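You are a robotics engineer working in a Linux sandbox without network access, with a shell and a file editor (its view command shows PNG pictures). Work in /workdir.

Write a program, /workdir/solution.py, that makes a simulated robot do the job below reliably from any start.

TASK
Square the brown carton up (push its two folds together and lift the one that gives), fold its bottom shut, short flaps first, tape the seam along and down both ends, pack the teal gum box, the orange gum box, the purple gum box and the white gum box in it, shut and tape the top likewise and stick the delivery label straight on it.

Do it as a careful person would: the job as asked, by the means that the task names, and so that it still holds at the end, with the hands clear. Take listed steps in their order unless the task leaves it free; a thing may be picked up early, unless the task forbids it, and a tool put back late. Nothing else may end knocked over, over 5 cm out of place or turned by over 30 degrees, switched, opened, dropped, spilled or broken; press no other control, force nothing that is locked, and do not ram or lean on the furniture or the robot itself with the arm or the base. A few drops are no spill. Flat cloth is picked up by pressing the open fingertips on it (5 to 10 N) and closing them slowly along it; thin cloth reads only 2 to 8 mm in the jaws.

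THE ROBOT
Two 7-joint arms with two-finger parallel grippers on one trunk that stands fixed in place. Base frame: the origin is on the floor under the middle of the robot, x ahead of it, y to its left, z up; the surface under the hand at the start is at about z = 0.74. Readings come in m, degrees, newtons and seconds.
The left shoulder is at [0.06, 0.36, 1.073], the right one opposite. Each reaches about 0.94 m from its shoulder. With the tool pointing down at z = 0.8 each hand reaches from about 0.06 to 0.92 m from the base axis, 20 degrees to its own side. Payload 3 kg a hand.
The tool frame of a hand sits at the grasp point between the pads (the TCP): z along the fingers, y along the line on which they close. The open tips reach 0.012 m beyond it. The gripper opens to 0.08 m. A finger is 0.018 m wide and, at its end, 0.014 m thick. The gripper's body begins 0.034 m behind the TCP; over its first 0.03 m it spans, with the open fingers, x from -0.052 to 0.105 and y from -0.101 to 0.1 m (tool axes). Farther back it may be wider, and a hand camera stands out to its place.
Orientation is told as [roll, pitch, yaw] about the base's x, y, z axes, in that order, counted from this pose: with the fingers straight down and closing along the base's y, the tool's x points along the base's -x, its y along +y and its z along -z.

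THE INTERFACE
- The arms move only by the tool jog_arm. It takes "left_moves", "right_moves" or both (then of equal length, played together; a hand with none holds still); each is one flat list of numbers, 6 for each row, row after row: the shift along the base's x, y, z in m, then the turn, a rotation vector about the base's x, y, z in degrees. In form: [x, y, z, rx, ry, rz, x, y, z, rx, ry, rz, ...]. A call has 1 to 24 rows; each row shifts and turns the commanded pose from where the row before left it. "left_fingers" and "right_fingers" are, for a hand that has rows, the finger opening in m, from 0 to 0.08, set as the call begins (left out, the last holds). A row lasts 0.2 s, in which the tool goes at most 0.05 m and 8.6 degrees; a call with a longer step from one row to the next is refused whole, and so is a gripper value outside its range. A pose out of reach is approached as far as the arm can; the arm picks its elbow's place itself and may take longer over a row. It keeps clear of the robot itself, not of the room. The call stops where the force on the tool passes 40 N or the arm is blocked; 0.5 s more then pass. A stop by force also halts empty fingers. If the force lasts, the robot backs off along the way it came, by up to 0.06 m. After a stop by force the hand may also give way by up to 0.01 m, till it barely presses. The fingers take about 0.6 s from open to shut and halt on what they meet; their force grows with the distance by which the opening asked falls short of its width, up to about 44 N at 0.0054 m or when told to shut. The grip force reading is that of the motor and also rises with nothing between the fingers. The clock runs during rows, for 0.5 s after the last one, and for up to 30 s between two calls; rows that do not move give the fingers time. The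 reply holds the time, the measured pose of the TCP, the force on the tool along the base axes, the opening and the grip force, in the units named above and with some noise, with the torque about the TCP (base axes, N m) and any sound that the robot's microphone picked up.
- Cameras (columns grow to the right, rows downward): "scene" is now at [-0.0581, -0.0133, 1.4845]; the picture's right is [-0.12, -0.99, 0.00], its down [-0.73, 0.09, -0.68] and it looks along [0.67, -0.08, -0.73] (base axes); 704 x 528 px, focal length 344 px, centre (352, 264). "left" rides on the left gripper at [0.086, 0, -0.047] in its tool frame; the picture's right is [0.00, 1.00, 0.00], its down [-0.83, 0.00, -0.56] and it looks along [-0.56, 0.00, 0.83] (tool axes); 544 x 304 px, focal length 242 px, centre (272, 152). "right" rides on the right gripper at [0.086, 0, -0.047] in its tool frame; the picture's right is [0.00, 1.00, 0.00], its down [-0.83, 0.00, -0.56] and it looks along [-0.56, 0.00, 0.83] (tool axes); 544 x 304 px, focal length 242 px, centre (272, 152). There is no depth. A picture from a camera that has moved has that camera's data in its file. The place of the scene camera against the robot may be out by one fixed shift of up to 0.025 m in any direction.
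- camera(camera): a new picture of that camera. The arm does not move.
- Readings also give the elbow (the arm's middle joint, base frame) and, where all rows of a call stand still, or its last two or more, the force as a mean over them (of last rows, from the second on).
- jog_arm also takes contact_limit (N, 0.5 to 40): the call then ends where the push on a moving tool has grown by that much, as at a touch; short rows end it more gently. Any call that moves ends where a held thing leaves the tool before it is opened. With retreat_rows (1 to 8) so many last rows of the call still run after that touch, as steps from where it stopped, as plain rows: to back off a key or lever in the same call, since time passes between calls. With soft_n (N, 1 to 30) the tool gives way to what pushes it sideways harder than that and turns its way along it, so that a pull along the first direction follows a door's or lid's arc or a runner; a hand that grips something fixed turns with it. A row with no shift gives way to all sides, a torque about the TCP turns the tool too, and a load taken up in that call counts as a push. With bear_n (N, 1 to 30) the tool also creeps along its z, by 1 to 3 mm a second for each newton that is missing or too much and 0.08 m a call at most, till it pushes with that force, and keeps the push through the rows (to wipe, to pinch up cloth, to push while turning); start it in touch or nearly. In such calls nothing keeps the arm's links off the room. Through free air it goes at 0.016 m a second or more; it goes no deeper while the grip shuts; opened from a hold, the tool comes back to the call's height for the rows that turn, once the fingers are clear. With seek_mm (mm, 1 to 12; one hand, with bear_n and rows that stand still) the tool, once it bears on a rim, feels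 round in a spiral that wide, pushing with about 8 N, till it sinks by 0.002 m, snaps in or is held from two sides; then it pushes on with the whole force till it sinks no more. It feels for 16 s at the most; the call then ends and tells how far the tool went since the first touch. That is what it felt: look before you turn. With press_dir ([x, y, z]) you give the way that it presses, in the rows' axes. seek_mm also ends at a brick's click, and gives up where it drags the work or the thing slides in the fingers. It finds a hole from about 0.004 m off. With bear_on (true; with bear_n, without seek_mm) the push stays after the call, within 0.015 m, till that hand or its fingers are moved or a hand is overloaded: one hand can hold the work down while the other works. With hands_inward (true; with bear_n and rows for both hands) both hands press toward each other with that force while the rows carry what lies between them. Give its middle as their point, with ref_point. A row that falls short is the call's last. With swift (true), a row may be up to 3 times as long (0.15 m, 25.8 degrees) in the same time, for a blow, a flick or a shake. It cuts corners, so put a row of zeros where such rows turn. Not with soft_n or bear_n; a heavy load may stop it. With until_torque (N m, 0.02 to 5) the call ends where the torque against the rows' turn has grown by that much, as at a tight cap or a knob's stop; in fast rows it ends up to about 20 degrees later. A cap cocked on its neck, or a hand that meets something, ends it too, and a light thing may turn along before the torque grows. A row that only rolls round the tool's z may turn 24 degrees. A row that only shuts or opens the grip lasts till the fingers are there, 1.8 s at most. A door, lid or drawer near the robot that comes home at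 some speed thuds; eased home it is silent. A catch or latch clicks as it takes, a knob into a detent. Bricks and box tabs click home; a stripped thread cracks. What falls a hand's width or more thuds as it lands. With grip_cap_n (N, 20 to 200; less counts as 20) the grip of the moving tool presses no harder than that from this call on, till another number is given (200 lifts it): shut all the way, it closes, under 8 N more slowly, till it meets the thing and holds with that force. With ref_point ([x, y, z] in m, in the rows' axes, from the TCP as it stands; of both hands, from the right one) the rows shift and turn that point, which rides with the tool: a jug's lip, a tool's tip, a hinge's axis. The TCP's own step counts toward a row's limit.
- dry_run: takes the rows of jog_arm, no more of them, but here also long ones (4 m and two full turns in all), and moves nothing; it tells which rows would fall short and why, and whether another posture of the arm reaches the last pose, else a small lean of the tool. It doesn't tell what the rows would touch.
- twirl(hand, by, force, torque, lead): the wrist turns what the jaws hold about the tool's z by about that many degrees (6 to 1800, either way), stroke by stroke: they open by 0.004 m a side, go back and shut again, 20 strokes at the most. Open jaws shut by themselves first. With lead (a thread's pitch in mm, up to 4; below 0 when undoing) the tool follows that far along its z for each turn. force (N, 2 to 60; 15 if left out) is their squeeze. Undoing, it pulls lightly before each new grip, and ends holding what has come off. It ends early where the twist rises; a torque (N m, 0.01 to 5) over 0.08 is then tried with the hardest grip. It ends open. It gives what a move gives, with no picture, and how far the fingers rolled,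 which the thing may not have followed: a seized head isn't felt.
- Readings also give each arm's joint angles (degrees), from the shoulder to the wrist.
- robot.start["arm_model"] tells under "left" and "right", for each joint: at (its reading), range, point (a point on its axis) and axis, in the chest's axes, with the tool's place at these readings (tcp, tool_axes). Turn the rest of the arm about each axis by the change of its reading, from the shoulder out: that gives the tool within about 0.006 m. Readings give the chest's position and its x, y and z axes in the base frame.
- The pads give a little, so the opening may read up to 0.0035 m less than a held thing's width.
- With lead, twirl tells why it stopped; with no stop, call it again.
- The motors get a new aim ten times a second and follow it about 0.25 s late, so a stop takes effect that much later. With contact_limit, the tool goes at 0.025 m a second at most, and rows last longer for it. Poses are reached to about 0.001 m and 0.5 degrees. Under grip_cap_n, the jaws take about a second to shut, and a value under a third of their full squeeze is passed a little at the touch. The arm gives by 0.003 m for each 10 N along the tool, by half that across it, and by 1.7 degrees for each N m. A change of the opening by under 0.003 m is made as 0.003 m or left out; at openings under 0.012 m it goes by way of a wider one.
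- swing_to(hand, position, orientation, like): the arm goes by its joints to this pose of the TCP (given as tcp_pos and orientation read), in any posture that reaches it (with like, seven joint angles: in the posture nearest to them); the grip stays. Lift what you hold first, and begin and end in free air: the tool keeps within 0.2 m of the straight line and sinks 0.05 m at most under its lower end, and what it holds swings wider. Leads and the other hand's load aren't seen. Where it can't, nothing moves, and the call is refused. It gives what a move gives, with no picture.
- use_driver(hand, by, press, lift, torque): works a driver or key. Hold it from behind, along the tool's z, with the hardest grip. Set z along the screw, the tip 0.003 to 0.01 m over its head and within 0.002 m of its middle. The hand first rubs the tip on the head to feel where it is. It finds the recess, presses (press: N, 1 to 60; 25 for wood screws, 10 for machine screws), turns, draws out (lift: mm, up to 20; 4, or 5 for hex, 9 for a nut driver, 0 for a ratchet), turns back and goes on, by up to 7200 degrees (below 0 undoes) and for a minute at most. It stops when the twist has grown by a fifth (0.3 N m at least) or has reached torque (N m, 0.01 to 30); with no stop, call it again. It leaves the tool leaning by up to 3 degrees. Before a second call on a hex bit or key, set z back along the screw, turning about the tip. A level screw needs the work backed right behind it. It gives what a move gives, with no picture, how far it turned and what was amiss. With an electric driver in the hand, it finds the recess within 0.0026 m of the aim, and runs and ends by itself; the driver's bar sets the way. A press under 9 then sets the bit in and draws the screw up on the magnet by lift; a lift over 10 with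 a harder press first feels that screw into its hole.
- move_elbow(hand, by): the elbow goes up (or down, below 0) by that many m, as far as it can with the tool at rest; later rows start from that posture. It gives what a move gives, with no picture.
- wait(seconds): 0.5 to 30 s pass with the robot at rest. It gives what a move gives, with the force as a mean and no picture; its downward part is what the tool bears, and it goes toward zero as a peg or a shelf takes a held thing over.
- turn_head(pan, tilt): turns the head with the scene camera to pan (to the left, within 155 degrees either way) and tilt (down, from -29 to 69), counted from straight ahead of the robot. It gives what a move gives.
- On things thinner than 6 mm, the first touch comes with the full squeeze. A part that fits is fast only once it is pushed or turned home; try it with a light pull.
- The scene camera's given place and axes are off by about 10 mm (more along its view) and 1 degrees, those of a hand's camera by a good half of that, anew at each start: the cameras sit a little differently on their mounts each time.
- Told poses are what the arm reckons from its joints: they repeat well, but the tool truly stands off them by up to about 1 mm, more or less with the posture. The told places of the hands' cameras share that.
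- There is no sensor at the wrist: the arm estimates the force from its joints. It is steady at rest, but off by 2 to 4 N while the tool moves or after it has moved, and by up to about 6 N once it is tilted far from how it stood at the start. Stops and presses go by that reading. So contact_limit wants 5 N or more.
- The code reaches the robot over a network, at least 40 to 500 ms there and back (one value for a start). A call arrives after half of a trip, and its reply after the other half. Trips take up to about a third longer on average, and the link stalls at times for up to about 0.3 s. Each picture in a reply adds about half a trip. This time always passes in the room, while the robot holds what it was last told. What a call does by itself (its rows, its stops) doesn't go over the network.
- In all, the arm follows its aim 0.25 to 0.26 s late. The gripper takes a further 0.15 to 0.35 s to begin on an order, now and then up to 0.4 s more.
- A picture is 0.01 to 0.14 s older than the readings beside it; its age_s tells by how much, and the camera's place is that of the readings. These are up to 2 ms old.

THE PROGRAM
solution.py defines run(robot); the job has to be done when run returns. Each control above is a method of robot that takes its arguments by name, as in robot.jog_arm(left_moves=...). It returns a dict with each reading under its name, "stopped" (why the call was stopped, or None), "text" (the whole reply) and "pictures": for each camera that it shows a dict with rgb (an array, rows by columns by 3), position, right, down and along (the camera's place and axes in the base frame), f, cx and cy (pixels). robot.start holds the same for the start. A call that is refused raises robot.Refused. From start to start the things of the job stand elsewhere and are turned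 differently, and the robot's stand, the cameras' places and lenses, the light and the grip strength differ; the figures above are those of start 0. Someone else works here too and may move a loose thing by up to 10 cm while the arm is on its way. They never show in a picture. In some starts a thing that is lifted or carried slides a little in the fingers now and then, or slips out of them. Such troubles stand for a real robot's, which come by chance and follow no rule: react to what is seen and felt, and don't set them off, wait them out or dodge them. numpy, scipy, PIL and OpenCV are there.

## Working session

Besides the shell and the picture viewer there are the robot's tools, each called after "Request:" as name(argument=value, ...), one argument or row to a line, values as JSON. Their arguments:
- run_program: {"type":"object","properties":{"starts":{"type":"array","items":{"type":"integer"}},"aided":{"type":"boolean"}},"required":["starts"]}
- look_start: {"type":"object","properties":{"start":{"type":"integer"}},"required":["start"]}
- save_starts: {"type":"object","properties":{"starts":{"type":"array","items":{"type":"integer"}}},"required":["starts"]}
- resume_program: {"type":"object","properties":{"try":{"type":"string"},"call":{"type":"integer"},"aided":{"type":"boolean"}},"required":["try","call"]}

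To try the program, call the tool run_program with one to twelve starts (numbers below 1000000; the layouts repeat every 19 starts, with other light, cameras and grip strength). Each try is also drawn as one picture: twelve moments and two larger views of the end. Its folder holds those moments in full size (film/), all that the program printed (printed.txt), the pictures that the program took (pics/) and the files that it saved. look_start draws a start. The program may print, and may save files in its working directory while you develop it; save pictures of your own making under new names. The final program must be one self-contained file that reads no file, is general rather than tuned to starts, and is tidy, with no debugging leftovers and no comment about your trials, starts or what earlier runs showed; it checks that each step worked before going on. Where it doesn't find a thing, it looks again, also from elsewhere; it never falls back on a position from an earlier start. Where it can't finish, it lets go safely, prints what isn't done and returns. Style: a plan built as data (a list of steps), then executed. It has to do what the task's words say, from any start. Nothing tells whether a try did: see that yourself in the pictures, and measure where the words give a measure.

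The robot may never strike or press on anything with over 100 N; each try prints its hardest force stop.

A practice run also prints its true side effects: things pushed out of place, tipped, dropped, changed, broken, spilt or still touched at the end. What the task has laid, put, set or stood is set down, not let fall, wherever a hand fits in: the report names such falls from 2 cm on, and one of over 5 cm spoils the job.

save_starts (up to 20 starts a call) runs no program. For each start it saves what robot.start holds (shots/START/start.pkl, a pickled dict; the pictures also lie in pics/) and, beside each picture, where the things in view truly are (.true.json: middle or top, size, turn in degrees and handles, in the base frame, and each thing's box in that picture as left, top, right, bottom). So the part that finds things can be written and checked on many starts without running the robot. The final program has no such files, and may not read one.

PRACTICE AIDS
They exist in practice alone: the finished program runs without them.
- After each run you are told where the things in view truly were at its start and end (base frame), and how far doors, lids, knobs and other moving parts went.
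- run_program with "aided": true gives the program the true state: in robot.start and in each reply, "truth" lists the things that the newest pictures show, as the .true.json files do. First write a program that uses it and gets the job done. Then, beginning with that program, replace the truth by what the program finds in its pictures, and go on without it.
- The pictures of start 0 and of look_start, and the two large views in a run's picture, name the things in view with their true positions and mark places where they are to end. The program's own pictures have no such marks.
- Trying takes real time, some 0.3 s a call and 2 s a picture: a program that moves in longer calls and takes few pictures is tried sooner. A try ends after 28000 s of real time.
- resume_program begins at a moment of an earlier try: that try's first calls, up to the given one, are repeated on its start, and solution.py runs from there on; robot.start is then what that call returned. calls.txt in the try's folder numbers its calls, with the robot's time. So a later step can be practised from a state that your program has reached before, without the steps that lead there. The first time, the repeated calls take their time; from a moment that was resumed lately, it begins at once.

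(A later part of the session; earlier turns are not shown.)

```bash
cd /workdir; sed -n 300,600p src/p5_steps.py; cat dev/build.py dev/dbg.py dev/S
```

```text
        pose = raised(gun_grasp(place, grip, turns[0]), -0.004 * upside_down)
        descend_and_grip(job.rig, 'right', pose, HANDLE)
        if upside_down and not turns[0]:
            turn_gun_over(job.rig)
        else:
            carry_gun(job, place, pose, gun_grasp(goal, grip, turns[0]))


def lay_gun_flat(job, middle, way):
    """Take the gun as it stands or leans, and set it down aslant on the open bench, so that it sinks on a side."""
    rig, yaw, handle_up = job.rig, bearing(way), way[2] < -0.3
    grip = middle - way * 0.03 * handle_up - Z * 0.006
    grip[2] = max(grip[2], TABLE + 0.022)
    poses = {turn: (grip, rot(heading(yaw + 90), 15 if handle_up else -25) @ down(yaw + turn)) for turn in (0, 180)}
    turns = [turn for turn, pose in poses.items() if within_reach('right', pose)]
    if not turns:
        draw_out(job, vec(*middle[:2], 0), (0.02, 0.02, middle[2] - TABLE + 0.01), job.obstacles())
        return
    turn = max(turns, key=lambda turn: min(clearance(job, poses[turn], 0.08, job.obstacles()), 0.01))
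    point, axes = gun_grasp(TURNING_PLACE, 0, turn)
    aslant = point + Z * 0.025, rot(heading(TURNING_PLACE[2]), -40) @ axes
    rig.hover('right', raised(poses[turn], 0.1), 0.08)
    descend_and_grip(rig, 'right', poses[turn])
    rig.rise(['right'], 0.24, 0.02)
    rig.fly({'right': raised(aslant, 0.26)})
    rig.move({'right': raised(aslant, 0.15)}, 0.02)
    rig.move({'right': aslant}, 0.005, touch=8)
    rig.grip('right', 0.08)
    rig.move({'right': drawn_back(rig.aim['right'], 0.12)}, 0.015)
    rig.climb('right')


def recover_gun(job):
    """Look for the gun and move it, until it lies in its place."""
    for _ in range(8):
        for views in job.scan():
            found = find_gun(views)
            if found:
                break
        job.rig.go_home()
        if found is None:
            lay_gun_flat(job, *job.seek('tape gun', find_handle, views))
        elif found[1] or not close_to(found[0], job.gun_home, 0.02, 10):
            shift_gun(job, *found)
        else:
            job.gun_away = False
            return
    raise Trouble('the tape gun is not back in its place')


def gun_rising(job, place, grip=GRIP):
    """The poses that raise the gun from a place, with its nose on the bench; held level, it sags in the fingers."""
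    nose, path = placed(GUN_NOSE, place), []
    for f in np.arange(13) / 12:
        yaw = wrap(job.work[2] - 90 - place[2]) * f
        turn = rot(Z, yaw) @ rot(heading(place[2] + 90), 75 * f ** 1.5)
        path.append(turned(gun_grasp(place, grip), nose, turn, nose + (on_table(0.58, -0.38) - nose) * sin(90 * f)))
    return path


def take_gun(job):
    place = gun_from_above(job, job.gun_home)
    if place is None:
        job.gun_home, job.gun_away = job.seek('tape gun', find_gun)
        raise Trouble('the tape gun was not where it should be')
    descend_and_grip(job.rig, 'right', gun_grasp(place), HANDLE)
    job.gun_away = True
    job.rig.move({'right': gun_rising(job, place)}, 0.025)
    job.rig.rise(['right'], 0.06)


def return_gun(job):
    """Stand the gun on its nose, which tells how far it has slid in the fingers, and lay it down in its place."""
    rig, upright = job.rig, gun_rising(job, job.gun_home)[-1]
    rig.move({'right': at_height(rig.aim['right'], 0.34)})
    rig.fly({'right': at_height(upright, 0.34)})
    rig.move({'right': upright}, 0.005, touch=8)
    slid = max(0, rig.aim['right'][0][2] - upright[0][2]) / sin(75)
    rig.move({'right': gun_rising(job, job.gun_home, GRIP - slid)[::-1]}, 0.02, rest=2)
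    rig.grip('right', 0.06)
    rig.climb('right')
    job.gun_away = gun_from_above(job, job.gun_home) is None


def lay_tape(job, height):
    """Run the gun up the far end, along the seam and down the near end, and tip it there to cut.

    On the ends the handle pries the fingers apart. The hand wrings against that, the more the weaker its grip.
    """
    rig = job.rig
    middle, along, across = bearings(job.carton)
    top = middle + Z * (height + BOARD / 2)
    weak = np.interp(rig.reading['right_grasp_force'], (22, 36), (1, 0))

    def gun(s, z, tilt, wring=0.0):
        """The roller `s` from the middle towards the robot and `z` over the top, the handle leaning the same way."""
        point, axes = at(top - along * s + Z * z, frame(across, rot(across, -tilt) @ Z), *ROLLER)
        return point, rot(across, -wring) @ axes

    def run_gun(points, step=0.006):
        rig.move({'right': [gun(*point) for point in points]}, step, 5, rest=2)

    def twist():
        return rig.torque('right') @ across

    near_hold = at(top - along * 0.07, lean(-along, 10), x=-0.009)
    side_hold = at(top + along * 0.045 + across * 0.048, lean(across, 30), x=-0.009)
    far_hold = at(top + along * 0.075, down(job.carton[2]))
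    rig.fly({'left': raised(near_hold, 0.12)}, 0.058)
    rig.move({'left': raised(near_hold, 0.06)})
    rig.move({'left': raised(near_hold, -0.005)}, 0.006, rest=2)

    rig.fly({'right': shifted(gun(-0.1, -0.02, 10), -across * 0.24)}, tip=ROLLER)
    rig.move({'right': [shifted(gun(-0.135, -0.048, 10), -across * 0.12), gun(-0.135, -0.048, 10)]}, 0.03)
    wall = rig.feel('right', lambda s: gun(s, -0.048, 10), -0.12, -0.09, lambda: -twist(), 0.45, 140) + 0.0025
    run_gun([(wall, -0.048, 10, -0.5 - 1.5 * weak), (wall, -0.003, 10, -1.5 - 7.5 * weak),
             (wall - 0.002, -0.003, 10), (wall - 0.004, 0.026, 4), (wall + 0.016, 0.026, -4)])
    z = -rig.press('right', gun(wall + 0.016, 0, -4), -0.022, 0.01, 10, 0.003)
    run_gun([(wall + 0.049, z, -4)])
    rig.move({'left': [raised(near_hold, 0.08), shifted(near_hold, Z * 0.08 + across * 0.17)]})
    run_gun([(wall + 0.134, z, 8)], 0.01)

    rig.fly({'left': raised(side_hold, 0.05)}, 0.06)
    rig.press('left', side_hold, -0.008, 0.02, 18, 0.008)
    run_gun([(wall + 0.199, z, 5)], 0.008)
    run_gun([(wall + 0.21, z, 5), (wall + 0.222, z - 0.006, 8)], 0.004)
    run_gun([(wall + 0.222, z - 0.012, tilt) for tilt in range(12, 48, 5)])
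    rig.move({'left': [raised(side_hold, 0.04), raised(far_hold, 0.04)]})
    rig.press('left', far_hold, -0.006, 0.02, 20, 0.008)
    end = -rig.feel('right', lambda s: gun(-s, z - 0.02, 47), -wall - 0.22, -wall - 0.189, twist, 0.3, 100) - 0.003
    run_gun([(end, z - 0.02, 47, 1 + 5 * weak), (end, z - 0.06, 47, 2 + 14 * weak)])
    run_gun([(end, z - 0.06, 40, 1 + 14 * weak), (end + 0.0034, z - 0.06, 32, 14 * weak)])
    run_gun([(end + 0.025, z - 0.06, 34)])
    rig.move({'left': raised(far_hold, 0.08), 'right': shifted(gun(end + 0.03, -0.02, 25), -across * 0.125)})
    rig.fly({'left': HOME['left'], 'right': shifted(gun(0.0, -0.01, 10), -across * 0.24)})


def tape_seam(job, height):
    rig = job.rig
    if job.gun_away:
        recover_gun(job)
        job.sight(job.stage)
    centre_carton(job, height)
    take_gun(job)
    try:
        lay_tape(job, height)
    except Trouble:
        if rig.holds('right'):
            rig.rise(HANDS, 0.15, 0.02)
            rig.fly({'left': HOME['left'], 'right': shifted(rig.aim['right'], -Y * 0.25)})
        raise
    finally:
        if rig.holds('right'):
            return_gun(job)


def is_taped(job, height, stage, earlier):
    """Whether the flaps lie flat, with tape along the seam and down both ends."""
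    if not carton_is(job, stage, earlier):
        return False
    middle, along, across = bearings(job.carton)
    top, yaw = middle + Z * height, job.carton[2]
    job.rig.fly({'left': camera_pose(middle + along * 0.22 + across * 0.08 + Z * 0.37, top + along * 0.1, yaw - 150),
                 'right': camera_pose(top - along * 0.24 - across * 0.14 + Z * 0.18, top - along * 0.1, yaw + 45)})
    far, near = (job.rig.look(hand) for hand in HANDS)
    strip, down_the_end = (-0.01, 0.01), (height - 0.03, height - 0.012)
    parts = [(job.views + [far], patch((x, x + 0.04), strip, height)) for x in (-0.085, -0.02, 0.045)]
    parts += [([view], patch(x, strip, down_the_end)) for view, x in ((far, 0.1), (near, -0.1))]
    return min(coverage(views, 'tape', placed(points, job.carton)) for views, points in parts) > 0.5


# ---------------------------------------------------------------- label

LID = UPRIGHT + BOARD / 2
ELBOW_OUT = [-31, 22, 66, 126, -104, 48, 28]     # keeps the left wrist bent while the fingers point ahead


def flat_hand(along, dip):
    """Tool axes with the fingers pointing along and `dip` downwards, one above the other."""
    return frame(along * cos(dip) - Z * sin(dip), np.cross(Z, along))


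def label_station(job):
    return vec(0.52, min(-0.1, job.label[1] - 0.2), job.work[2])


def make_way(job):
    drag(job, Z * LID, 0, label_station(job))


def peel_label(job):
    rig = job.rig
    middle, along, _ = bearings(job.label)
    rig.fly({'right': ASIDE['right'],
             'left': camera_pose(middle - along * 0.2 + Z * 0.27, middle + Z * LABEL_HEIGHT, job.label[2])})
    job.label = job.seek('label', find_label, [rig.look('left')])
    middle, along, _ = bearings(job.label)
    hinge = middle + along * (LABEL_TAB - 0.04) + Z * LABEL_HEIGHT
    axes = flat_hand(along, 35)
    around = at(hinge - along * 0.012 + Z * 0.008, axes, y=0.01 * np.sign(axes[2, 1]))
    pinch = at(hinge, axes, z=0.026)
    rig.fly({'left': HOME['left']})
    rig.swing('left', (vec(0.62, 0.08, 1.02), flat_hand(heading(10), 35)), ELBOW_OUT)
    rig.fly({'left': shifted(around, Z * 0.14 - along * 0.06)}, 0.02)
    rig.move({'left': shifted(around, -along * 0.04)}, 0.015)
    rig.move({'left': around}, 0.008, rest=2)
    rig.move({'left': pinch}, 0.003, jaws=0.0, rest=5)
    rig.move({'left': [shifted(pinch, Z * back / 2 - along * back) for back in (0.01, 0.03, 0.09)]}, 0.005)
    rig.rise(['left'], 0.12)


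def label_spot(job):
    """The place for the label: on the top, beside the seam."""
    return vec(*placed(Y * 0.033, job.carton)[:2], job.carton[2])


def find_laid_label(job, views):
    place, match = label(LID).search(views, label_spot(job), 0.02, 10, 0.005)
    paper = placed(patch((-0.035, 0.035), (-0.02, 0.02), LID), place)
    return place if match > 0.6 and coverage(views, 'white', paper) > 0.6 else None


def lay_label(job):
    """Lay the label down far end first, let go of its tab and draw back."""
    rig, (middle, along, _) = job.rig, bearings(label_spot(job))

    def pose(slope, height=0.0, back=0.0):
        hinge = middle + along * 0.04 + LABEL_PANEL * (Z * sin(slope) - along * cos(slope))
        return at(hinge + Z * (LID + height), flat_hand(along, 58 - 0.44 * slope), z=0.027 + back)

    rig.fly({'left': pose(45, 0.08)}, 0.0)
    rig.move({'left': pose(45, 0.01)}, 0.02)
    rig.move({'left': [pose(slope) for slope in (45, 35, 25, 15, 7)]}, 0.005, rest=4)
    rig.move({'left': pose(0, 0.001)}, 0.003, rest=4)
    rig.grip('left', 0.013)
    rig.move({'left': pose(0, 0.001, 0.02)}, 0.005)
    rig.move({'left': pose(0, 0.05, 0.05)}, 0.01, rest=1)


def press_label(rig, place):
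    spots = [at(placed(vec(s, 0, LID), place), down(place[2])) for s in (0.01, 0.03, -0.01, -0.03)]
    rig.fly({'left': raised(spots[0], 0.06)}, 0.018)
    for spot in spots:
        rig.move({'left': raised(spot, 0.02)}, 0.015)
        rig.press('left', spot, -0.008, 0.015, 10)
        rig.move({'left': raised(spot, 0.02)}, 0.006)
    rig.rise(['left'], 0.15)


def stick_label(job):
    """Peel the label off, lay it on the carton, again if it has clung to a finger, and press it on."""
    peel_label(job)
    for _ in range(4):
        lay_label(job)
        place = find_laid_label(job, [job.rig.look('left')])
        if place is not None:
            press_label(job.rig, place)
            return
    raise Trouble('the label has not stayed on the carton')


def is_labelled(job):
    job.sight('sealed')
    place = find_laid_label(job, job.views)
    return place is not None and close_to(place, label_spot(job), 0.02, 8)
"""build.py final | dev [first last [run_dir]] [extra.py]"""
import sys,glob,zlib,base64
src=''.join(open(f).read() for f in sorted(glob.glob('/workdir/src/p*.py')))
a=[x for x in sys.argv[1:] if not x.endswith('.py')]
if a[0]!='final':
    first,last=(int(a[1]),int(a[2])) if len(a)>1 else (0,99); res=None
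    if len(a)>3:
        import pickle; raw=open('/workdir/runs/%s/state_%d.pkl'%(a[3],first),'rb').read(); res=base64.b64encode(zlib.compress(raw)).decode(); print('resume at call',pickle.loads(raw)['calls'])
    src+='\nFIRST, LAST, RESUME = %d, %d, %r\n'%(first,last,res)+open('/workdir/dev/dbg.py').read()
    for x in sys.argv[1:]:
        if x.endswith('.py'): src+=open('/workdir/dev/'+x).read()
open('/workdir/solution.py','w').write(src); compile(src,'solution.py','exec'); print(len(src.split('\n')),'lines')


# ================= development add-on (never in the final program)
import pickle, time, traceback, zlib, base64
np.set_printoptions(precision=1, suppress=True, linewidth=200)
class DBG: calls = 0; truth = {}; tag = ''; t = 0; job = None; fmax = 0; last = []
def log(*a):
    with open('log.txt', 'a') as f: print('%d|%.0f' % (DBG.calls, DBG.t), *a, file=f)
class Spy:
    def __init__(s, r): s.r = r; s.start = r.start; s.Refused = r.Refused
    def __getattr__(s, n):
        def f(**k):
            DBG.calls += 1
            try: r = getattr(s.r, n)(**k)
            except s.Refused as e: log('REFUSED', n, str(e)[:200]); raise
            DBG.t = r.get('time', DBG.t)
            if n == 'camera':
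                DBG.last = r.get('truth') or []
                for t in DBG.last:
                    o = DBG.truth.get(t['name'])
                    if o and ('gum' in t['name'] or 'gun' in t['name']) and 'centre' in t:
                        d = np.subtract(t['centre'], o['centre']) * 1e3
                        if np.linalg.norm(d) > 3 and t['centre'][2] < .775 and o['centre'][2] < .775 and (np.linalg.norm(d) < 130 or t['tilt'] or np.hypot(*(SLOTS[:, :2] - t['centre'][:2]).T).min() > .006): log('   moved', t['name'], d, '->', t['centre'], t['yaw'], t['tilt'])
                    if 'gun' in t['name'] and t['centre'][2] > .8:
                        P, A = DBG.job.rig.pose('right'); log('   gun in hand', (np.array(t['centre']) - P) @ A * 1e3, (np.array(t['handles'][0]) - P) @ A * 1e3, t['tilt'])
                    DBG.truth[t['name']] = t
            else:
                for l in r['text'].split('\n'):
                    if 'out of reach' in l or 'sound' in l: log('  !', l[:160])
                if r.get('stopped'): log('  stop:', r['stopped'][:90])
                with open('trace.txt', 'a') as g:
                    print(DBG.calls, '%.0f' % DBG.t, n[:3], *['| %s %s F%s T%s w%.1f g%.0f j6=%d' % (h[0], np.int32(np.round(np.array(r[h + '_tcp_pos']) * 1e3)).tolist(), np.int32(np.round(r[h + '_contact_force'])).tolist(), np.round(r[h + '_wrist_torque'], 1).tolist(), r[h + '_opening'] * 1e3, r[h + '_grasp_force'], r[h + '_joint angles'][5]) for h in HANDS], file=g)
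                for h in HANDS:
                    if np.linalg.norm(r[h + '_contact_force']) > 30: log('  force', h, np.round(r[h + '_contact_force']))
            return r
        return f
_look = Rig.look
def look(s, hand):
    v = _look(s, hand)
    pic = dict(png=cv2.imencode('.png', v.rgb)[1], f=v.f, cx=v.middle[0] + .5, cy=v.middle[1] + .5, position=v.told[0], right=v.told[1][:, 0], down=v.told[1][:, 1], along=v.told[1][:, 2])
    with open('views.pkl', 'ab') as f: pickle.dump(dict(call=DBG.calls, tag=DBG.tag, pic=pic, hand=hand, tool=s.pose(hand), opening=s.opening(hand), mount=s.mounts[hand], truth=DBG.last, carton=DBG.job.carton), f)
    return v
Rig.look = look
def tline():
    s = []
    for n, t in DBG.truth.items():
        if n == 'brown carton': s.append('C%s y%s t%s' % (t.get('centre'), t.get('yaw'), t.get('tilt')))
        elif 'carton' in n and 'now' in t and (abs(t['now']) > 2): s.append('%s=%.0f' % (''.join(w[0] for w in n.split()[2:]), t['now']))
    return ' '.join(sorted(s))
_search = Shape.search
FITS = []
def search(s, views, near, reach, turn, stride=0.008):
    r = _search(s, views, near, reach, turn, stride); FITS.append((next((k for k, v in STAGES.items() if v is s), None), reach, r)); return r
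Shape.search = search
_sight = Job.sight
def sight(s, *st):
    FITS.clear()
    try: return _sight(s, *st)
    finally:
        log('   sight', *['%s%s %.2f %s' % (n, '*' * (re > .05), m, np.round(p * (1e3, 1e3, 1), 1).tolist() if n == s.stage else '') for n, re, (p, m) in FITS[:6] if n], '|', tline())
Job.sight = sight
_seek = Job.seek
def seek(s, what, find, views=()):
    m = s.rig.moves; r = _seek(s, what, find, views)
    if find is not find_handle and (what != 'carton' or s.ground is None):
        p = r[0] if isinstance(r, tuple) else r; t = next((t for n, t in DBG.truth.items() if n == what or n in ('red ' + what, 'delivery ' + what, 'brown ' + what)), None); e = ''
        if t and 'centre' in t:
            c = placed(vec(-.045, -.0186, 0), (*t['centre'][:2], t['yaw'])) if 'gun' in what else t['centre']
            e = 'err %s tilt %s' % (vec((p[0] - c[0]) * 1e3, (p[1] - c[1]) * 1e3, wrap(p[2] - t['yaw'], 90)), t.get('tilt'))
        log('   seek', what, np.round(p * (1e3, 1e3, 1)).astype(int).tolist(), e, 'SCAN' * (m != s.rig.moves), r[1] if isinstance(r, tuple) and r[1] and r[1] != BOX_RESTS[0] else '')
    return r
Job.seek = seek
_fg = find_gun
def find_gun(views):
    r = _fg(views)
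    if r and DBG.job.ground is not None: log('   gun at', np.round(r[0] * (1e3, 1e3, 1)).astype(int).tolist(), r[1], len(views))
    return r
_lgf = lay_gun_flat
def lay_gun_flat(job, middle, way):
    t = DBG.truth.get('red tape gun', {}); log('   DROP handle', np.round(middle * 1e3), np.round(way * 100), t.get('handles'), t.get('yaw'), t.get('tilt')); _lgf(job, middle, way)
_init = Job.__init__
KEYS = ('stage', 'carton', 'boxes', 'packed', 'gun', 'gun_home', 'label', 'ground', 'work')
def init(s, robot):
    _init(s, robot); DBG.job = s
    if RESUME:
        st = pickle.loads(zlib.decompress(base64.b64decode(RESUME))); s.rig.mounts = st.pop('mounts'); DBG.calls = st.pop('calls'); s.__dict__.update(st)
Job.__init__ = init
_carry = carry_out
def carry_out(job, step, troubles):
    k = PLAN0.index(step); DBG.tag = k
    st = {n: v for n, v in job.__dict__.items() if n not in ('rig', 'views', 'viewed_at')}; st.update(mounts=job.rig.mounts, calls=DBG.calls)
    pickle.dump(st, open('state_%d.pkl' % k, 'wb')); log('== %d %s' % (k, step.name))
    def act(job):
        try: step.act(job)
        except troubles as e: log('TROUBLE', e); raise
    return _carry(job, step._replace(act=act), troubles)
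PLAN0 = list(PLAN); PLAN[:] = PLAN[FIRST:LAST]
_run = run
def run(robot):
    t0 = time.process_time()
    try: _run(Spy(robot))
    except Exception: log(traceback.format_exc()); print('CRASH')
    log('END cpu %.0f' % (time.process_time() - t0))
    for n, t in DBG.truth.items():
        if 'gum' in n or 'label' in n or 'tape' in n: log('   ', n, {k: v for k, v in t.items() if k not in ('name', 'box', 'size')})
_cov = coverage
def coverage(views, colour, points):
    r = _cov(views, colour, points)
    if colour == 'tape' and len(points) < 100: DBG.cov.append(r)
    return r
DBG.cov = []
_it = is_taped
def is_taped(*a):
    DBG.cov = []; r = _it(*a)
    if DBG.cov: log('   TAPE', np.round(np.array(DBG.cov) * 100).astype(int).tolist())
    return r
#!/bin/bash
# summary of the last batch (or $1): only unusual lines
cd /workdir/runs; n=${1:-$(ls | tail -1 | cut -c1-3)}; date +%T
for d in ${n}_*; do echo "## $d"; grep -E "TROUBLE|REFUSED|force |! |\*|Trace|Error|END|LABEL|DROP|TAPE" $d/log.txt | grep -v "stop:" | sed -E 's/; the commanded.*//; s/, /,/g; s/ \| C\[.*//' | cut -c1-${2:-150}; done
```

```bash
cd /workdir/dev; python3 build.py dev
```

```text
1836 lines
```

Request:
run_program(
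  starts=[21,26,36,38,39,40,41,42,43,44,45,46],
  aided=true,
)

```text
start 21: the program ran to its end; ended at 1200 s after 588 calls; force stops 0; side effects: none; picture: runs/060_start21/film.png
truly, at the start (base frame, m): brown carton middle [0.573, -0.233, 0.742], turned -72.0 degrees; teal gum box middle [0.547, -0.037, 0.758], turned -77.0 degrees; brown carton inside top [0.533, -0.247, 0.806], turned -72.0 degrees; orange gum box middle [0.577, 0.066, 0.758], turned -73.0 degrees; purple gum box middle [0.667, -0.026, 0.758], turned -2.0 degrees; white gum box middle [0.454, 0.108, 0.758], turned 173.0 degrees; delivery label middle [0.742, 0.001, 0.815], turned -86.0 degrees; brown carton front bottom flap middle [0.497, -0.259, 0.742], turned to 0.0 degrees (shut 90.0, open 0.0); brown carton left bottom flap middle [0.491, -0.226, 0.748], turned to 0.0 degrees (shut 90.0, open 0.0); brown carton back bottom flap middle [0.537, -0.377, 0.75], turned to 0.0 degrees (shut 90.0, open 0.0); brown carton left wall middle [0.563, -0.202, 0.748], turned to 2.0 degrees (shut 90.0, open 0.0); brown carton back wall middle [0.613, -0.352, 0.75], turned to 178.0 degrees (shut 90.0, open 0.0); brown carton left top flap middle [0.635, -0.178, 0.748], turned to 0.0 degrees (shut 90.0, open 0.0); brown carton front top flap middle [0.649, -0.208, 0.742], turned to 0.0 degrees (shut 90.0, open 0.0); white lead middle [0.591, 0.23, 0.743]; brown carton back top flap middle [0.689, -0.326, 0.75], turned to 0.0 degrees (shut 90.0, open 0.0)
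truly, at the end (base frame, m): brown carton middle [0.512, -0.133, 0.79], turned 5.0 degrees; delivery label middle [0.519, -0.165, 0.84], turned -85.0 degrees; brown carton left top flap middle [0.456, -0.201, 0.834], turned to 89.8 degrees (shut 90.0, open 0.0); brown carton front top flap middle [0.515, -0.165, 0.838], turned to 90.2 degrees (shut 90.0, open 0.0); brown carton back top flap middle [0.527, -0.229, 0.838], turned to 90.1 degrees (shut 90.0, open 0.0); brown carton right top flap middle [0.586, -0.193, 0.834], turned to 89.8 degrees (shut 90.0, open 0.0); brown carton left wall middle [0.424, -0.206, 0.79], turned to 86.9 degrees (shut 90.0, open 0.0); brown carton back wall middle [0.53, -0.261, 0.79], turned to 93.1 degrees (shut 90.0, open 0.0); brown carton right wall middle [0.617, -0.189, 0.79], turned to 86.9 degrees (shut 90.0, open 0.0); white lead middle [0.591, 0.23, 0.743]
truly, parts that move: brown carton front bottom flap turns from 90 (shut) to 0 (open) degrees: 0 at the start, -1.3 to 90.4 on the way, 90 at the end; brown carton left bottom flap turns from 90 (shut) to 0 (open) degrees: 0 at the start, 0 to 152.3 on the way, 89.6 at the end; brown carton back bottom flap turns from 90 (shut) to 0 (open) degrees: 0 at the start, 0 to 90.4 on the way, 90 at the end; brown carton left wall turns from 90 (shut) to 0 (open) degrees: 2 at the start, 2 to 135 on the way, 86.9 at the end; brown carton back wall turns from 90 (shut) to 0 (open) degrees: 178 at the start, 45 to 178 on the way, 93.1 at the end; brown carton left top flap turns from 90 (shut) to 0 (open) degrees: 0 at the start, 0 to 98.1 on the way, 89.8 at the end; brown carton front top flap turns from 90 (shut) to 0 (open) degrees: 0 at the start, -97.1 to 90.4 on the way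, 90.2 at the end; brown carton back top flap turns from 90 (shut) to 0 (open) degrees: 0 at the start, -96.5 to 90.4 on the way, 90.1 at the end
tape the bottom: stopped in row 8 (right hand): the held thing left the tool; the commanded pose is now the measured one
put the tape gun back: stopped in row 1 (right hand): the held thing left the tool; the commanded pose is now the measured one
pack the white gum box: the fingers met something on the way down
pack the white gum box: the white gum box was not where it should be
The carton is packed, taped and labelled.

start 26: the program ran to its end; ended at 967 s after 486 calls; force stops 0; side effects: none; picture: runs/060_start26/film.png
truly, at the start (base frame, m): brown carton middle [0.758, -0.235, 0.742], turned -96.0 degrees; teal gum box middle [0.571, -0.01, 0.758], turned 108.0 degrees; brown carton inside top [0.716, -0.231, 0.806], turned -96.0 degrees; orange gum box middle [0.714, 0.061, 0.758], turned -96.0 degrees; purple gum box middle [0.68, -0.017, 0.758], turned -100.0 degrees; white gum box middle [0.815, -0.075, 0.758], turned 12.0 degrees; delivery label middle [0.877, -0.003, 0.815], turned -89.0 degrees; white lead middle [0.691, 0.23, 0.743]; white plug middle [0.809, 0.182, 0.746], turned -90.0 degrees; brown carton back bottom flap middle [0.666, -0.351, 0.75], turned to 0.0 degrees (shut 90.0, open 0.0); brown carton front bottom flap middle [0.679, -0.227, 0.742], turned to 0.0 degrees (shut 90.0, open 0.0); white plug middle [0.809, 0.278, 0.746], turned -90.0 degrees; brown carton left bottom flap middle [0.686, -0.195, 0.748], turned to 0.0 degrees (shut 90.0, open 0.0); brown carton back wall middle [0.745, -0.36, 0.75], turned to 178.0 degrees (shut 90.0, open 0.0);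 label feeder middle [0.92, -0.003, 0.777], turned -89.0 degrees; red tape gun middle [0.663, -0.548, 0.769], turned -6.0 degrees
truly, at the end (base frame, m): brown carton middle [0.514, -0.138, 0.79], turned 6.0 degrees; delivery label middle [0.524, -0.168, 0.84], turned -84.0 degrees; brown carton left top flap middle [0.459, -0.207, 0.834], turned to 89.7 degrees (shut 90.0, open 0.0); brown carton front top flap middle [0.517, -0.17, 0.838], turned to 90.1 degrees (shut 90.0, open 0.0); brown carton back top flap middle [0.53, -0.234, 0.838], turned to 90.0 degrees (shut 90.0, open 0.0); brown carton right top flap middle [0.589, -0.197, 0.834], turned to 89.7 degrees (shut 90.0, open 0.0); brown carton left wall middle [0.427, -0.211, 0.79], turned to 87.0 degrees (shut 90.0, open 0.0); brown carton back wall middle [0.533, -0.265, 0.79], turned to 93.0 degrees (shut 90.0, open 0.0); brown carton right wall middle [0.62, -0.193, 0.79], turned to 87.0 degrees (shut 90.0, open 0.0)
truly, parts that move: brown carton back bottom flap turns from 90 (shut) to 0 (open) degrees: 0 at the start, 0 to 90.4 on the way, 90 at the end; brown carton front bottom flap turns from 90 (shut) to 0 (open) degrees: 0 at the start, -1.3 to 90.4 on the way, 90 at the end; brown carton left bottom flap turns from 90 (shut) to 0 (open) degrees: 0 at the start, 0 to 151.5 on the way, 89.6 at the end; brown carton back wall turns from 90 (shut) to 0 (open) degrees: 178 at the start, 45 to 178 on the way, 93 at the end; brown carton left wall turns from 90 (shut) to 0 (open) degrees: 2 at the start, 2 to 135 on the way, 87 at the end; brown carton back top flap turns from 90 (shut) to 0 (open) degrees: 0 at the start, -96.7 to 90.3 on the way, 90 at the end; brown carton right bottom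 flap turns from 90 (shut) to 0 (open) degrees: -0 at the start, -0 to 151.6 on the way, 89.7 at the end; brown carton left top flap turns from 90 (shut) to 0 (open) degrees: 0 at the start, 0 to 97.9 on the way, 89.7 at the end
The carton is packed, taped and labelled.

start 36: the program ran to its end; ended at 1088 s after 533 calls; force stops 1, the hardest at 46 N; side effects: none; picture: runs/060_start36/film.png
truly, at the start (base frame, m): brown carton middle [0.611, -0.124, 0.742], turned -116.0 degrees; teal gum box middle [0.486, 0.103, 0.758], turned 31.0 degrees; brown carton inside top [0.573, -0.105, 0.806], turned -116.0 degrees; orange gum box middle [0.414, 0.202, 0.758], turned 131.0 degrees; purple gum box middle [0.671, 0.092, 0.758], turned 29.0 degrees; white gum box middle [0.533, 0.204, 0.758], turned -15.0 degrees; delivery label middle [0.798, 0.111, 0.815], turned -103.0 degrees; white lead middle [0.591, 0.33, 0.743]; white plug middle [0.709, 0.282, 0.746], turned -90.0 degrees; white plug middle [0.709, 0.378, 0.746], turned -90.0 degrees; green plug middle [0.709, 0.442, 0.746], turned -90.0 degrees; brown carton back bottom flap middle [0.483, -0.2, 0.75], turned to 0.0 degrees (shut 90.0, open 0.0); brown carton back wall middle [0.555, -0.236, 0.75], turned to 178.0 degrees (shut 90.0, open 0.0); brown carton front bottom flap middle [0.539, -0.088, 0.742], turned to 0.0 degrees (shut 90.0, open 0.0); brown carton left bottom flap middle [0.557, -0.061, 0.748], turned to 0.0 degrees (shut 90.0, open 0.0); brown carton left wall middle [0.625, -0.094, 0.748], turned to 2.0 degrees (shut 90.0, open 0.0)
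truly, at the end (base frame, m): brown carton middle [0.512, -0.036, 0.79], turned 4.0 degrees; delivery label middle [0.522, -0.066, 0.84], turned -84.0 degrees; brown carton left top flap middle [0.455, -0.103, 0.834], turned to 89.9 degrees (shut 90.0, open 0.0); brown carton back top flap middle [0.526, -0.132, 0.838], turned to 90.1 degrees (shut 90.0, open 0.0); brown carton front top flap middle [0.514, -0.068, 0.838], turned to 90.3 degrees (shut 90.0, open 0.0); brown carton right top flap middle [0.585, -0.096, 0.834], turned to 89.9 degrees (shut 90.0, open 0.0); brown carton left wall middle [0.424, -0.108, 0.79], turned to 86.9 degrees (shut 90.0, open 0.0); brown carton back wall middle [0.529, -0.164, 0.79], turned to 93.1 degrees (shut 90.0, open 0.0); brown carton right wall middle [0.617, -0.092, 0.79], turned to 86.9 degrees (shut 90.0, open 0.0)
truly, parts that move: brown carton back bottom flap turns from 90 (shut) to 0 (open) degrees: 0 at the start, 0 to 90.4 on the way, 90 at the end; brown carton back wall turns from 90 (shut) to 0 (open) degrees: 178 at the start, 45 to 178 on the way, 93.1 at the end; brown carton front bottom flap turns from 90 (shut) to 0 (open) degrees: 0 at the start, -1.2 to 90.4 on the way, 90 at the end; brown carton left bottom flap turns from 90 (shut) to 0 (open) degrees: 0 at the start, 0 to 149.8 on the way, 89.6 at the end; brown carton left wall turns from 90 (shut) to 0 (open) degrees: 2 at the start, 2 to 135 on the way, 86.9 at the end; brown carton back top flap turns from 90 (shut) to 0 (open) degrees: 0 at the start, -96.9 to 90.4 on the way, 90.1 at the end; brown carton front top flap turns from 90 (shut) to 0 (open) degrees: 0 at the start, -97.4 to 90.4 on the way, 90.3 at the end; brown carton left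 top flap turns from 90 (shut) to 0 (open) degrees: 0 at the start, 0 to 100.3 on the way, 89.9 at the end
pack the teal gum box: stopped in row 3 (left hand): the held thing left the tool; the commanded pose is now the measured one
The carton is packed, taped and labelled.

start 38: the program ran to its end; ended at 1394 s after 626 calls; force stops 0; side effects: none; picture: runs/060_start38/film.png
truly, at the start (base frame, m): brown carton middle [0.54, -0.164, 0.742], turned -136.0 degrees; teal gum box middle [0.566, 0.024, 0.758], turned -92.0 degrees; brown carton inside top [0.511, -0.134, 0.806], turned -136.0 degrees; orange gum box middle [0.506, 0.109, 0.758], turned -76.0 degrees; purple gum box middle [0.671, 0.003, 0.758], turned -151.0 degrees; white gum box middle [0.635, 0.112, 0.758], turned -17.0 degrees; delivery label middle [0.764, 0.11, 0.815], turned -96.0 degrees; brown carton back top flap middle [0.507, -0.309, 0.75], turned to 0.0 degrees (shut 90.0, open 0.0); brown carton front top flap middle [0.596, -0.221, 0.742], turned to 0.0 degrees (shut 90.0, open 0.0); brown carton left top flap middle [0.617, -0.196, 0.748], turned to 0.0 degrees (shut 90.0, open 0.0); brown carton back wall middle [0.451, -0.251, 0.75], turned to 178.0 degrees (shut 90.0, open 0.0); brown carton left wall middle [0.564, -0.141, 0.748], turned to 2.0 degrees (shut 90.0, open 0.0); white plug middle [0.709, 0.232, 0.746], turned -90.0 degrees; brown carton back bottom flap middle [0.395, -0.194, 0.75], turned to 0.0 degrees (shut 90.0, open 0.0); label feeder middle [0.807, 0.105, 0.777], turned -96.0 degrees; white lead middle [0.591, 0.28, 0.743]
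truly, at the end (base frame, m): brown carton middle [0.512, -0.033, 0.79], turned 5.0 degrees; delivery label middle [0.52, -0.065, 0.84], turned -85.0 degrees; brown carton left top flap middle [0.456, -0.1, 0.834], turned to 89.8 degrees (shut 90.0, open 0.0); brown carton back top flap middle [0.526, -0.128, 0.838], turned to 90.1 degrees (shut 90.0, open 0.0); brown carton front top flap middle [0.514, -0.065, 0.838], turned to 90.2 degrees (shut 90.0, open 0.0); brown carton left wall middle [0.424, -0.105, 0.79], turned to 87.0 degrees (shut 90.0, open 0.0); brown carton back wall middle [0.529, -0.16, 0.79], turned to 93.1 degrees (shut 90.0, open 0.0); brown carton right wall middle [0.617, -0.088, 0.79], turned to 87.0 degrees (shut 90.0, open 0.0); white lead middle [0.591, 0.28, 0.743]
truly, parts that move: brown carton back top flap turns from 90 (shut) to 0 (open) degrees: 0 at the start, -98 to 90.4 on the way, 90.1 at the end; brown carton front top flap turns from 90 (shut) to 0 (open) degrees: 0 at the start, -96.7 to 90.4 on the way, 90.2 at the end; brown carton left top flap turns from 90 (shut) to 0 (open) degrees: 0 at the start, 0 to 96.4 on the way, 89.8 at the end; brown carton back wall turns from 90 (shut) to 0 (open) degrees: 178 at the start, 45 to 178 on the way, 93.1 at the end; brown carton left wall turns from 90 (shut) to 0 (open) degrees: 2 at the start, 2 to 135 on the way, 87 at the end; brown carton back bottom flap turns from 90 (shut) to 0 (open) degrees: 0 at the start, 0 to 90.4 on the way, 90 at the end; brown carton front bottom flap turns from 90 (shut) to 0 (open) degrees: 0 at the start, -1.1 to 90.4 on the way, 90 at the end; brown carton left bottom flap turns from 90 (shut) to 0 (open) degrees: 0 at the start, 0 to 149.9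 on the way, 89.6 at the end
set the gum boxes aside: the white gum box was not where it should be
set the gum boxes aside: the fingers met something on the way down
set the gum boxes aside: the purple gum box was not where it should be
tape the bottom: stopped in row 13 (right hand): the held thing left the tool; the commanded pose is now the measured one
tape the top: stopped in row 2 (right hand): the held thing left the tool; the commanded pose is now the measured one
put the tape gun back: stopped in row 7 (right hand): the held thing left the tool; the commanded pose is now the measured one
The carton is packed, taped and labelled.

start 39: the program ran to its end; ended at 1192 s after 535 calls; force stops 0; side effects: none; picture: runs/060_start39/film.png
truly, at the start (base frame, m): brown carton middle [0.737, -0.069, 0.742], turned -105.0 degrees; teal gum box middle [0.686, 0.171, 0.758], turned 138.0 degrees; brown carton inside top [0.697, -0.058, 0.806], turned -105.0 degrees; orange gum box middle [0.575, 0.024, 0.758], turned 177.0 degrees; purple gum box middle [0.804, 0.109, 0.758], turned -92.0 degrees; white gum box middle [0.529, 0.204, 0.758], turned 27.0 degrees; delivery label middle [0.881, 0.177, 0.815], turned -82.0 degrees; brown carton back bottom flap middle [0.627, -0.168, 0.75], turned to 0.0 degrees (shut 90.0, open 0.0); brown carton back wall middle [0.704, -0.189, 0.75], turned to 178.0 degrees (shut 90.0, open 0.0); red tape gun middle [0.652, -0.372, 0.769], turned -22.0 degrees; brown carton back top flap middle [0.782, -0.21, 0.75], turned to 0.0 degrees (shut 90.0, open 0.0); brown carton front bottom flap middle [0.66, -0.048, 0.742], turned to 0.0 degrees (shut 90.0, open 0.0); brown carton left bottom flap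 middle [0.672, -0.017, 0.748], turned to 0.0 degrees (shut 90.0, open 0.0); brown carton left wall middle [0.746, -0.037, 0.748], turned to 2.0 degrees (shut 90.0, open 0.0); brown carton front top flap middle [0.815, -0.09, 0.742], turned to 0.0 degrees (shut 90.0, open 0.0); brown carton left top flap middle [0.819, -0.057, 0.748], turned to 0.0 degrees (shut 90.0, open 0.0)
truly, at the end (base frame, m): brown carton middle [0.513, -0.035, 0.79], turned 5.0 degrees; delivery label middle [0.523, -0.067, 0.84], turned -83.0 degrees; brown carton left top flap middle [0.457, -0.103, 0.834], turned to 89.8 degrees (shut 90.0, open 0.0); brown carton back top flap middle [0.527, -0.131, 0.838], turned to 90.0 degrees (shut 90.0, open 0.0); brown carton front top flap middle [0.516, -0.067, 0.838], turned to 90.2 degrees (shut 90.0, open 0.0); brown carton left wall middle [0.425, -0.108, 0.79], turned to 86.9 degrees (shut 90.0, open 0.0); brown carton back wall middle [0.53, -0.163, 0.79], turned to 93.1 degrees (shut 90.0, open 0.0); brown carton right wall middle [0.618, -0.091, 0.79], turned to 86.9 degrees (shut 90.0, open 0.0)
truly, parts that move: brown carton back bottom flap turns from 90 (shut) to 0 (open) degrees: 0 at the start, 0 to 90.4 on the way, 90 at the end; brown carton back wall turns from 90 (shut) to 0 (open) degrees: 178 at the start, 45 to 178 on the way, 93.1 at the end; brown carton back top flap turns from 90 (shut) to 0 (open) degrees: 0 at the start, -96.9 to 90.4 on the way, 90 at the end; brown carton front bottom flap turns from 90 (shut) to 0 (open) degrees: 0 at the start, -1.3 to 90.4 on the way, 90 at the end; brown carton left bottom flap turns from 90 (shut) to 0 (open) degrees: 0 at the start, 0 to 149.8 on the way, 89.6 at the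 end; brown carton left wall turns from 90 (shut) to 0 (open) degrees: 2 at the start, 2 to 135 on the way, 86.9 at the end; brown carton front top flap turns from 90 (shut) to 0 (open) degrees: 0 at the start, -97.7 to 90.4 on the way, 90.2 at the end; brown carton left top flap turns from 90 (shut) to 0 (open) degrees: 0 at the start, 0 to 97.3 on the way, 89.8 at the end
set the gum boxes aside: the grip is not as wide as it should be
set the gum boxes aside: stopped in row 5 (left hand): the held thing left the tool; the commanded pose is now the measured one
set the gum boxes aside: the orange gum box was not where it should be
tape the top: stopped in row 8 (right hand): the held thing left the tool; the commanded pose is now the measured one
stick the label on: it found no way there; nothing moved
The carton is packed, taped and labelled.

start 40: the program ran to its end; ended at 1090 s after 505 calls; force stops 0; side effects: none; picture: runs/060_start40/film.png
truly, at the start (base frame, m): brown carton middle [0.573, -0.233, 0.742], turned -72.0 degrees; teal gum box middle [0.547, -0.037, 0.758], turned -77.0 degrees; brown carton inside top [0.533, -0.247, 0.806], turned -72.0 degrees; orange gum box middle [0.577, 0.066, 0.758], turned -73.0 degrees; purple gum box middle [0.667, -0.026, 0.758], turned -2.0 degrees; white gum box middle [0.454, 0.108, 0.758], turned 173.0 degrees; delivery label middle [0.742, 0.001, 0.815], turned -86.0 degrees; brown carton back bottom flap middle [0.537, -0.377, 0.75], turned to 0.0 degrees (shut 90.0, open 0.0); brown carton front bottom flap middle [0.497, -0.259, 0.742], turned to 0.0 degrees (shut 90.0, open 0.0); brown carton left bottom flap middle [0.491, -0.226, 0.748], turned to 0.0 degrees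 (shut 90.0, open 0.0); brown carton back wall middle [0.613, -0.352, 0.75], turned to 178.0 degrees (shut 90.0, open 0.0); brown carton left wall middle [0.563, -0.202, 0.748], turned to 2.0 degrees (shut 90.0, open 0.0); white lead middle [0.591, 0.23, 0.743]; brown carton left top flap middle [0.635, -0.178, 0.748], turned to 0.0 degrees (shut 90.0, open 0.0); brown carton back top flap middle [0.689, -0.326, 0.75], turned to 0.0 degrees (shut 90.0, open 0.0); brown carton front top flap middle [0.649, -0.208, 0.742], turned to 0.0 degrees (shut 90.0, open 0.0)
truly, at the end (base frame, m): brown carton middle [0.511, -0.135, 0.79], turned 5.0 degrees; delivery label middle [0.52, -0.164, 0.84], turned -86.0 degrees; brown carton left top flap middle [0.455, -0.202, 0.834], turned to 89.8 degrees (shut 90.0, open 0.0); brown carton front top flap middle [0.514, -0.166, 0.838], turned to 90.2 degrees (shut 90.0, open 0.0); brown carton back top flap middle [0.526, -0.23, 0.838], turned to 90.1 degrees (shut 90.0, open 0.0); brown carton right top flap middle [0.585, -0.194, 0.834], turned to 89.8 degrees (shut 90.0, open 0.0); brown carton left wall middle [0.423, -0.207, 0.79], turned to 86.9 degrees (shut 90.0, open 0.0); brown carton back wall middle [0.529, -0.262, 0.79], turned to 93.1 degrees (shut 90.0, open 0.0); brown carton right wall middle [0.616, -0.19, 0.79], turned to 86.9 degrees (shut 90.0, open 0.0); white lead middle [0.591, 0.23, 0.743]
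truly, parts that move: brown carton back bottom flap turns from 90 (shut) to 0 (open) degrees: 0 at the start, 0 to 90.4 on the way, 90 at the end; brown carton front bottom flap turns from 90 (shut) to 0 (open) degrees: 0 at the start, -1.2 to 90.4 on the way, 90 at the end; brown carton left bottom flap turns from 90 (shut) to 0 (open) degrees: 0 at the start, 0 to 151.2 on the way, 89.6 at the end; brown carton back wall turns from 90 (shut) to 0 (open) degrees: 178 at the start, 45 to 178 on the way, 93.1 at the end; brown carton left wall turns from 90 (shut) to 0 (open) degrees: 2 at the start, 2 to 135 on the way, 86.9 at the end; brown carton left top flap turns from 90 (shut) to 0 (open) degrees: 0 at the start, 0 to 99.5 on the way, 89.8 at the end; brown carton back top flap turns from 90 (shut) to 0 (open) degrees: 0 at the start, -97.8 to 90.4 on the way, 90.1 at the end; brown carton front top flap turns from 90 (shut) to 0 (open) degrees: 0 at the start, -97.6 to 90.4 on the way, 90.2 at the end
set the gum boxes aside: the grip is not as wide as it should be
set the gum boxes aside: the teal gum box was not where it should be
The carton is packed, taped and labelled.

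start 41: the program ran to its end; ended at 1219 s after 514 calls; force stops 0; side effects: none; picture: runs/060_start41/film.png
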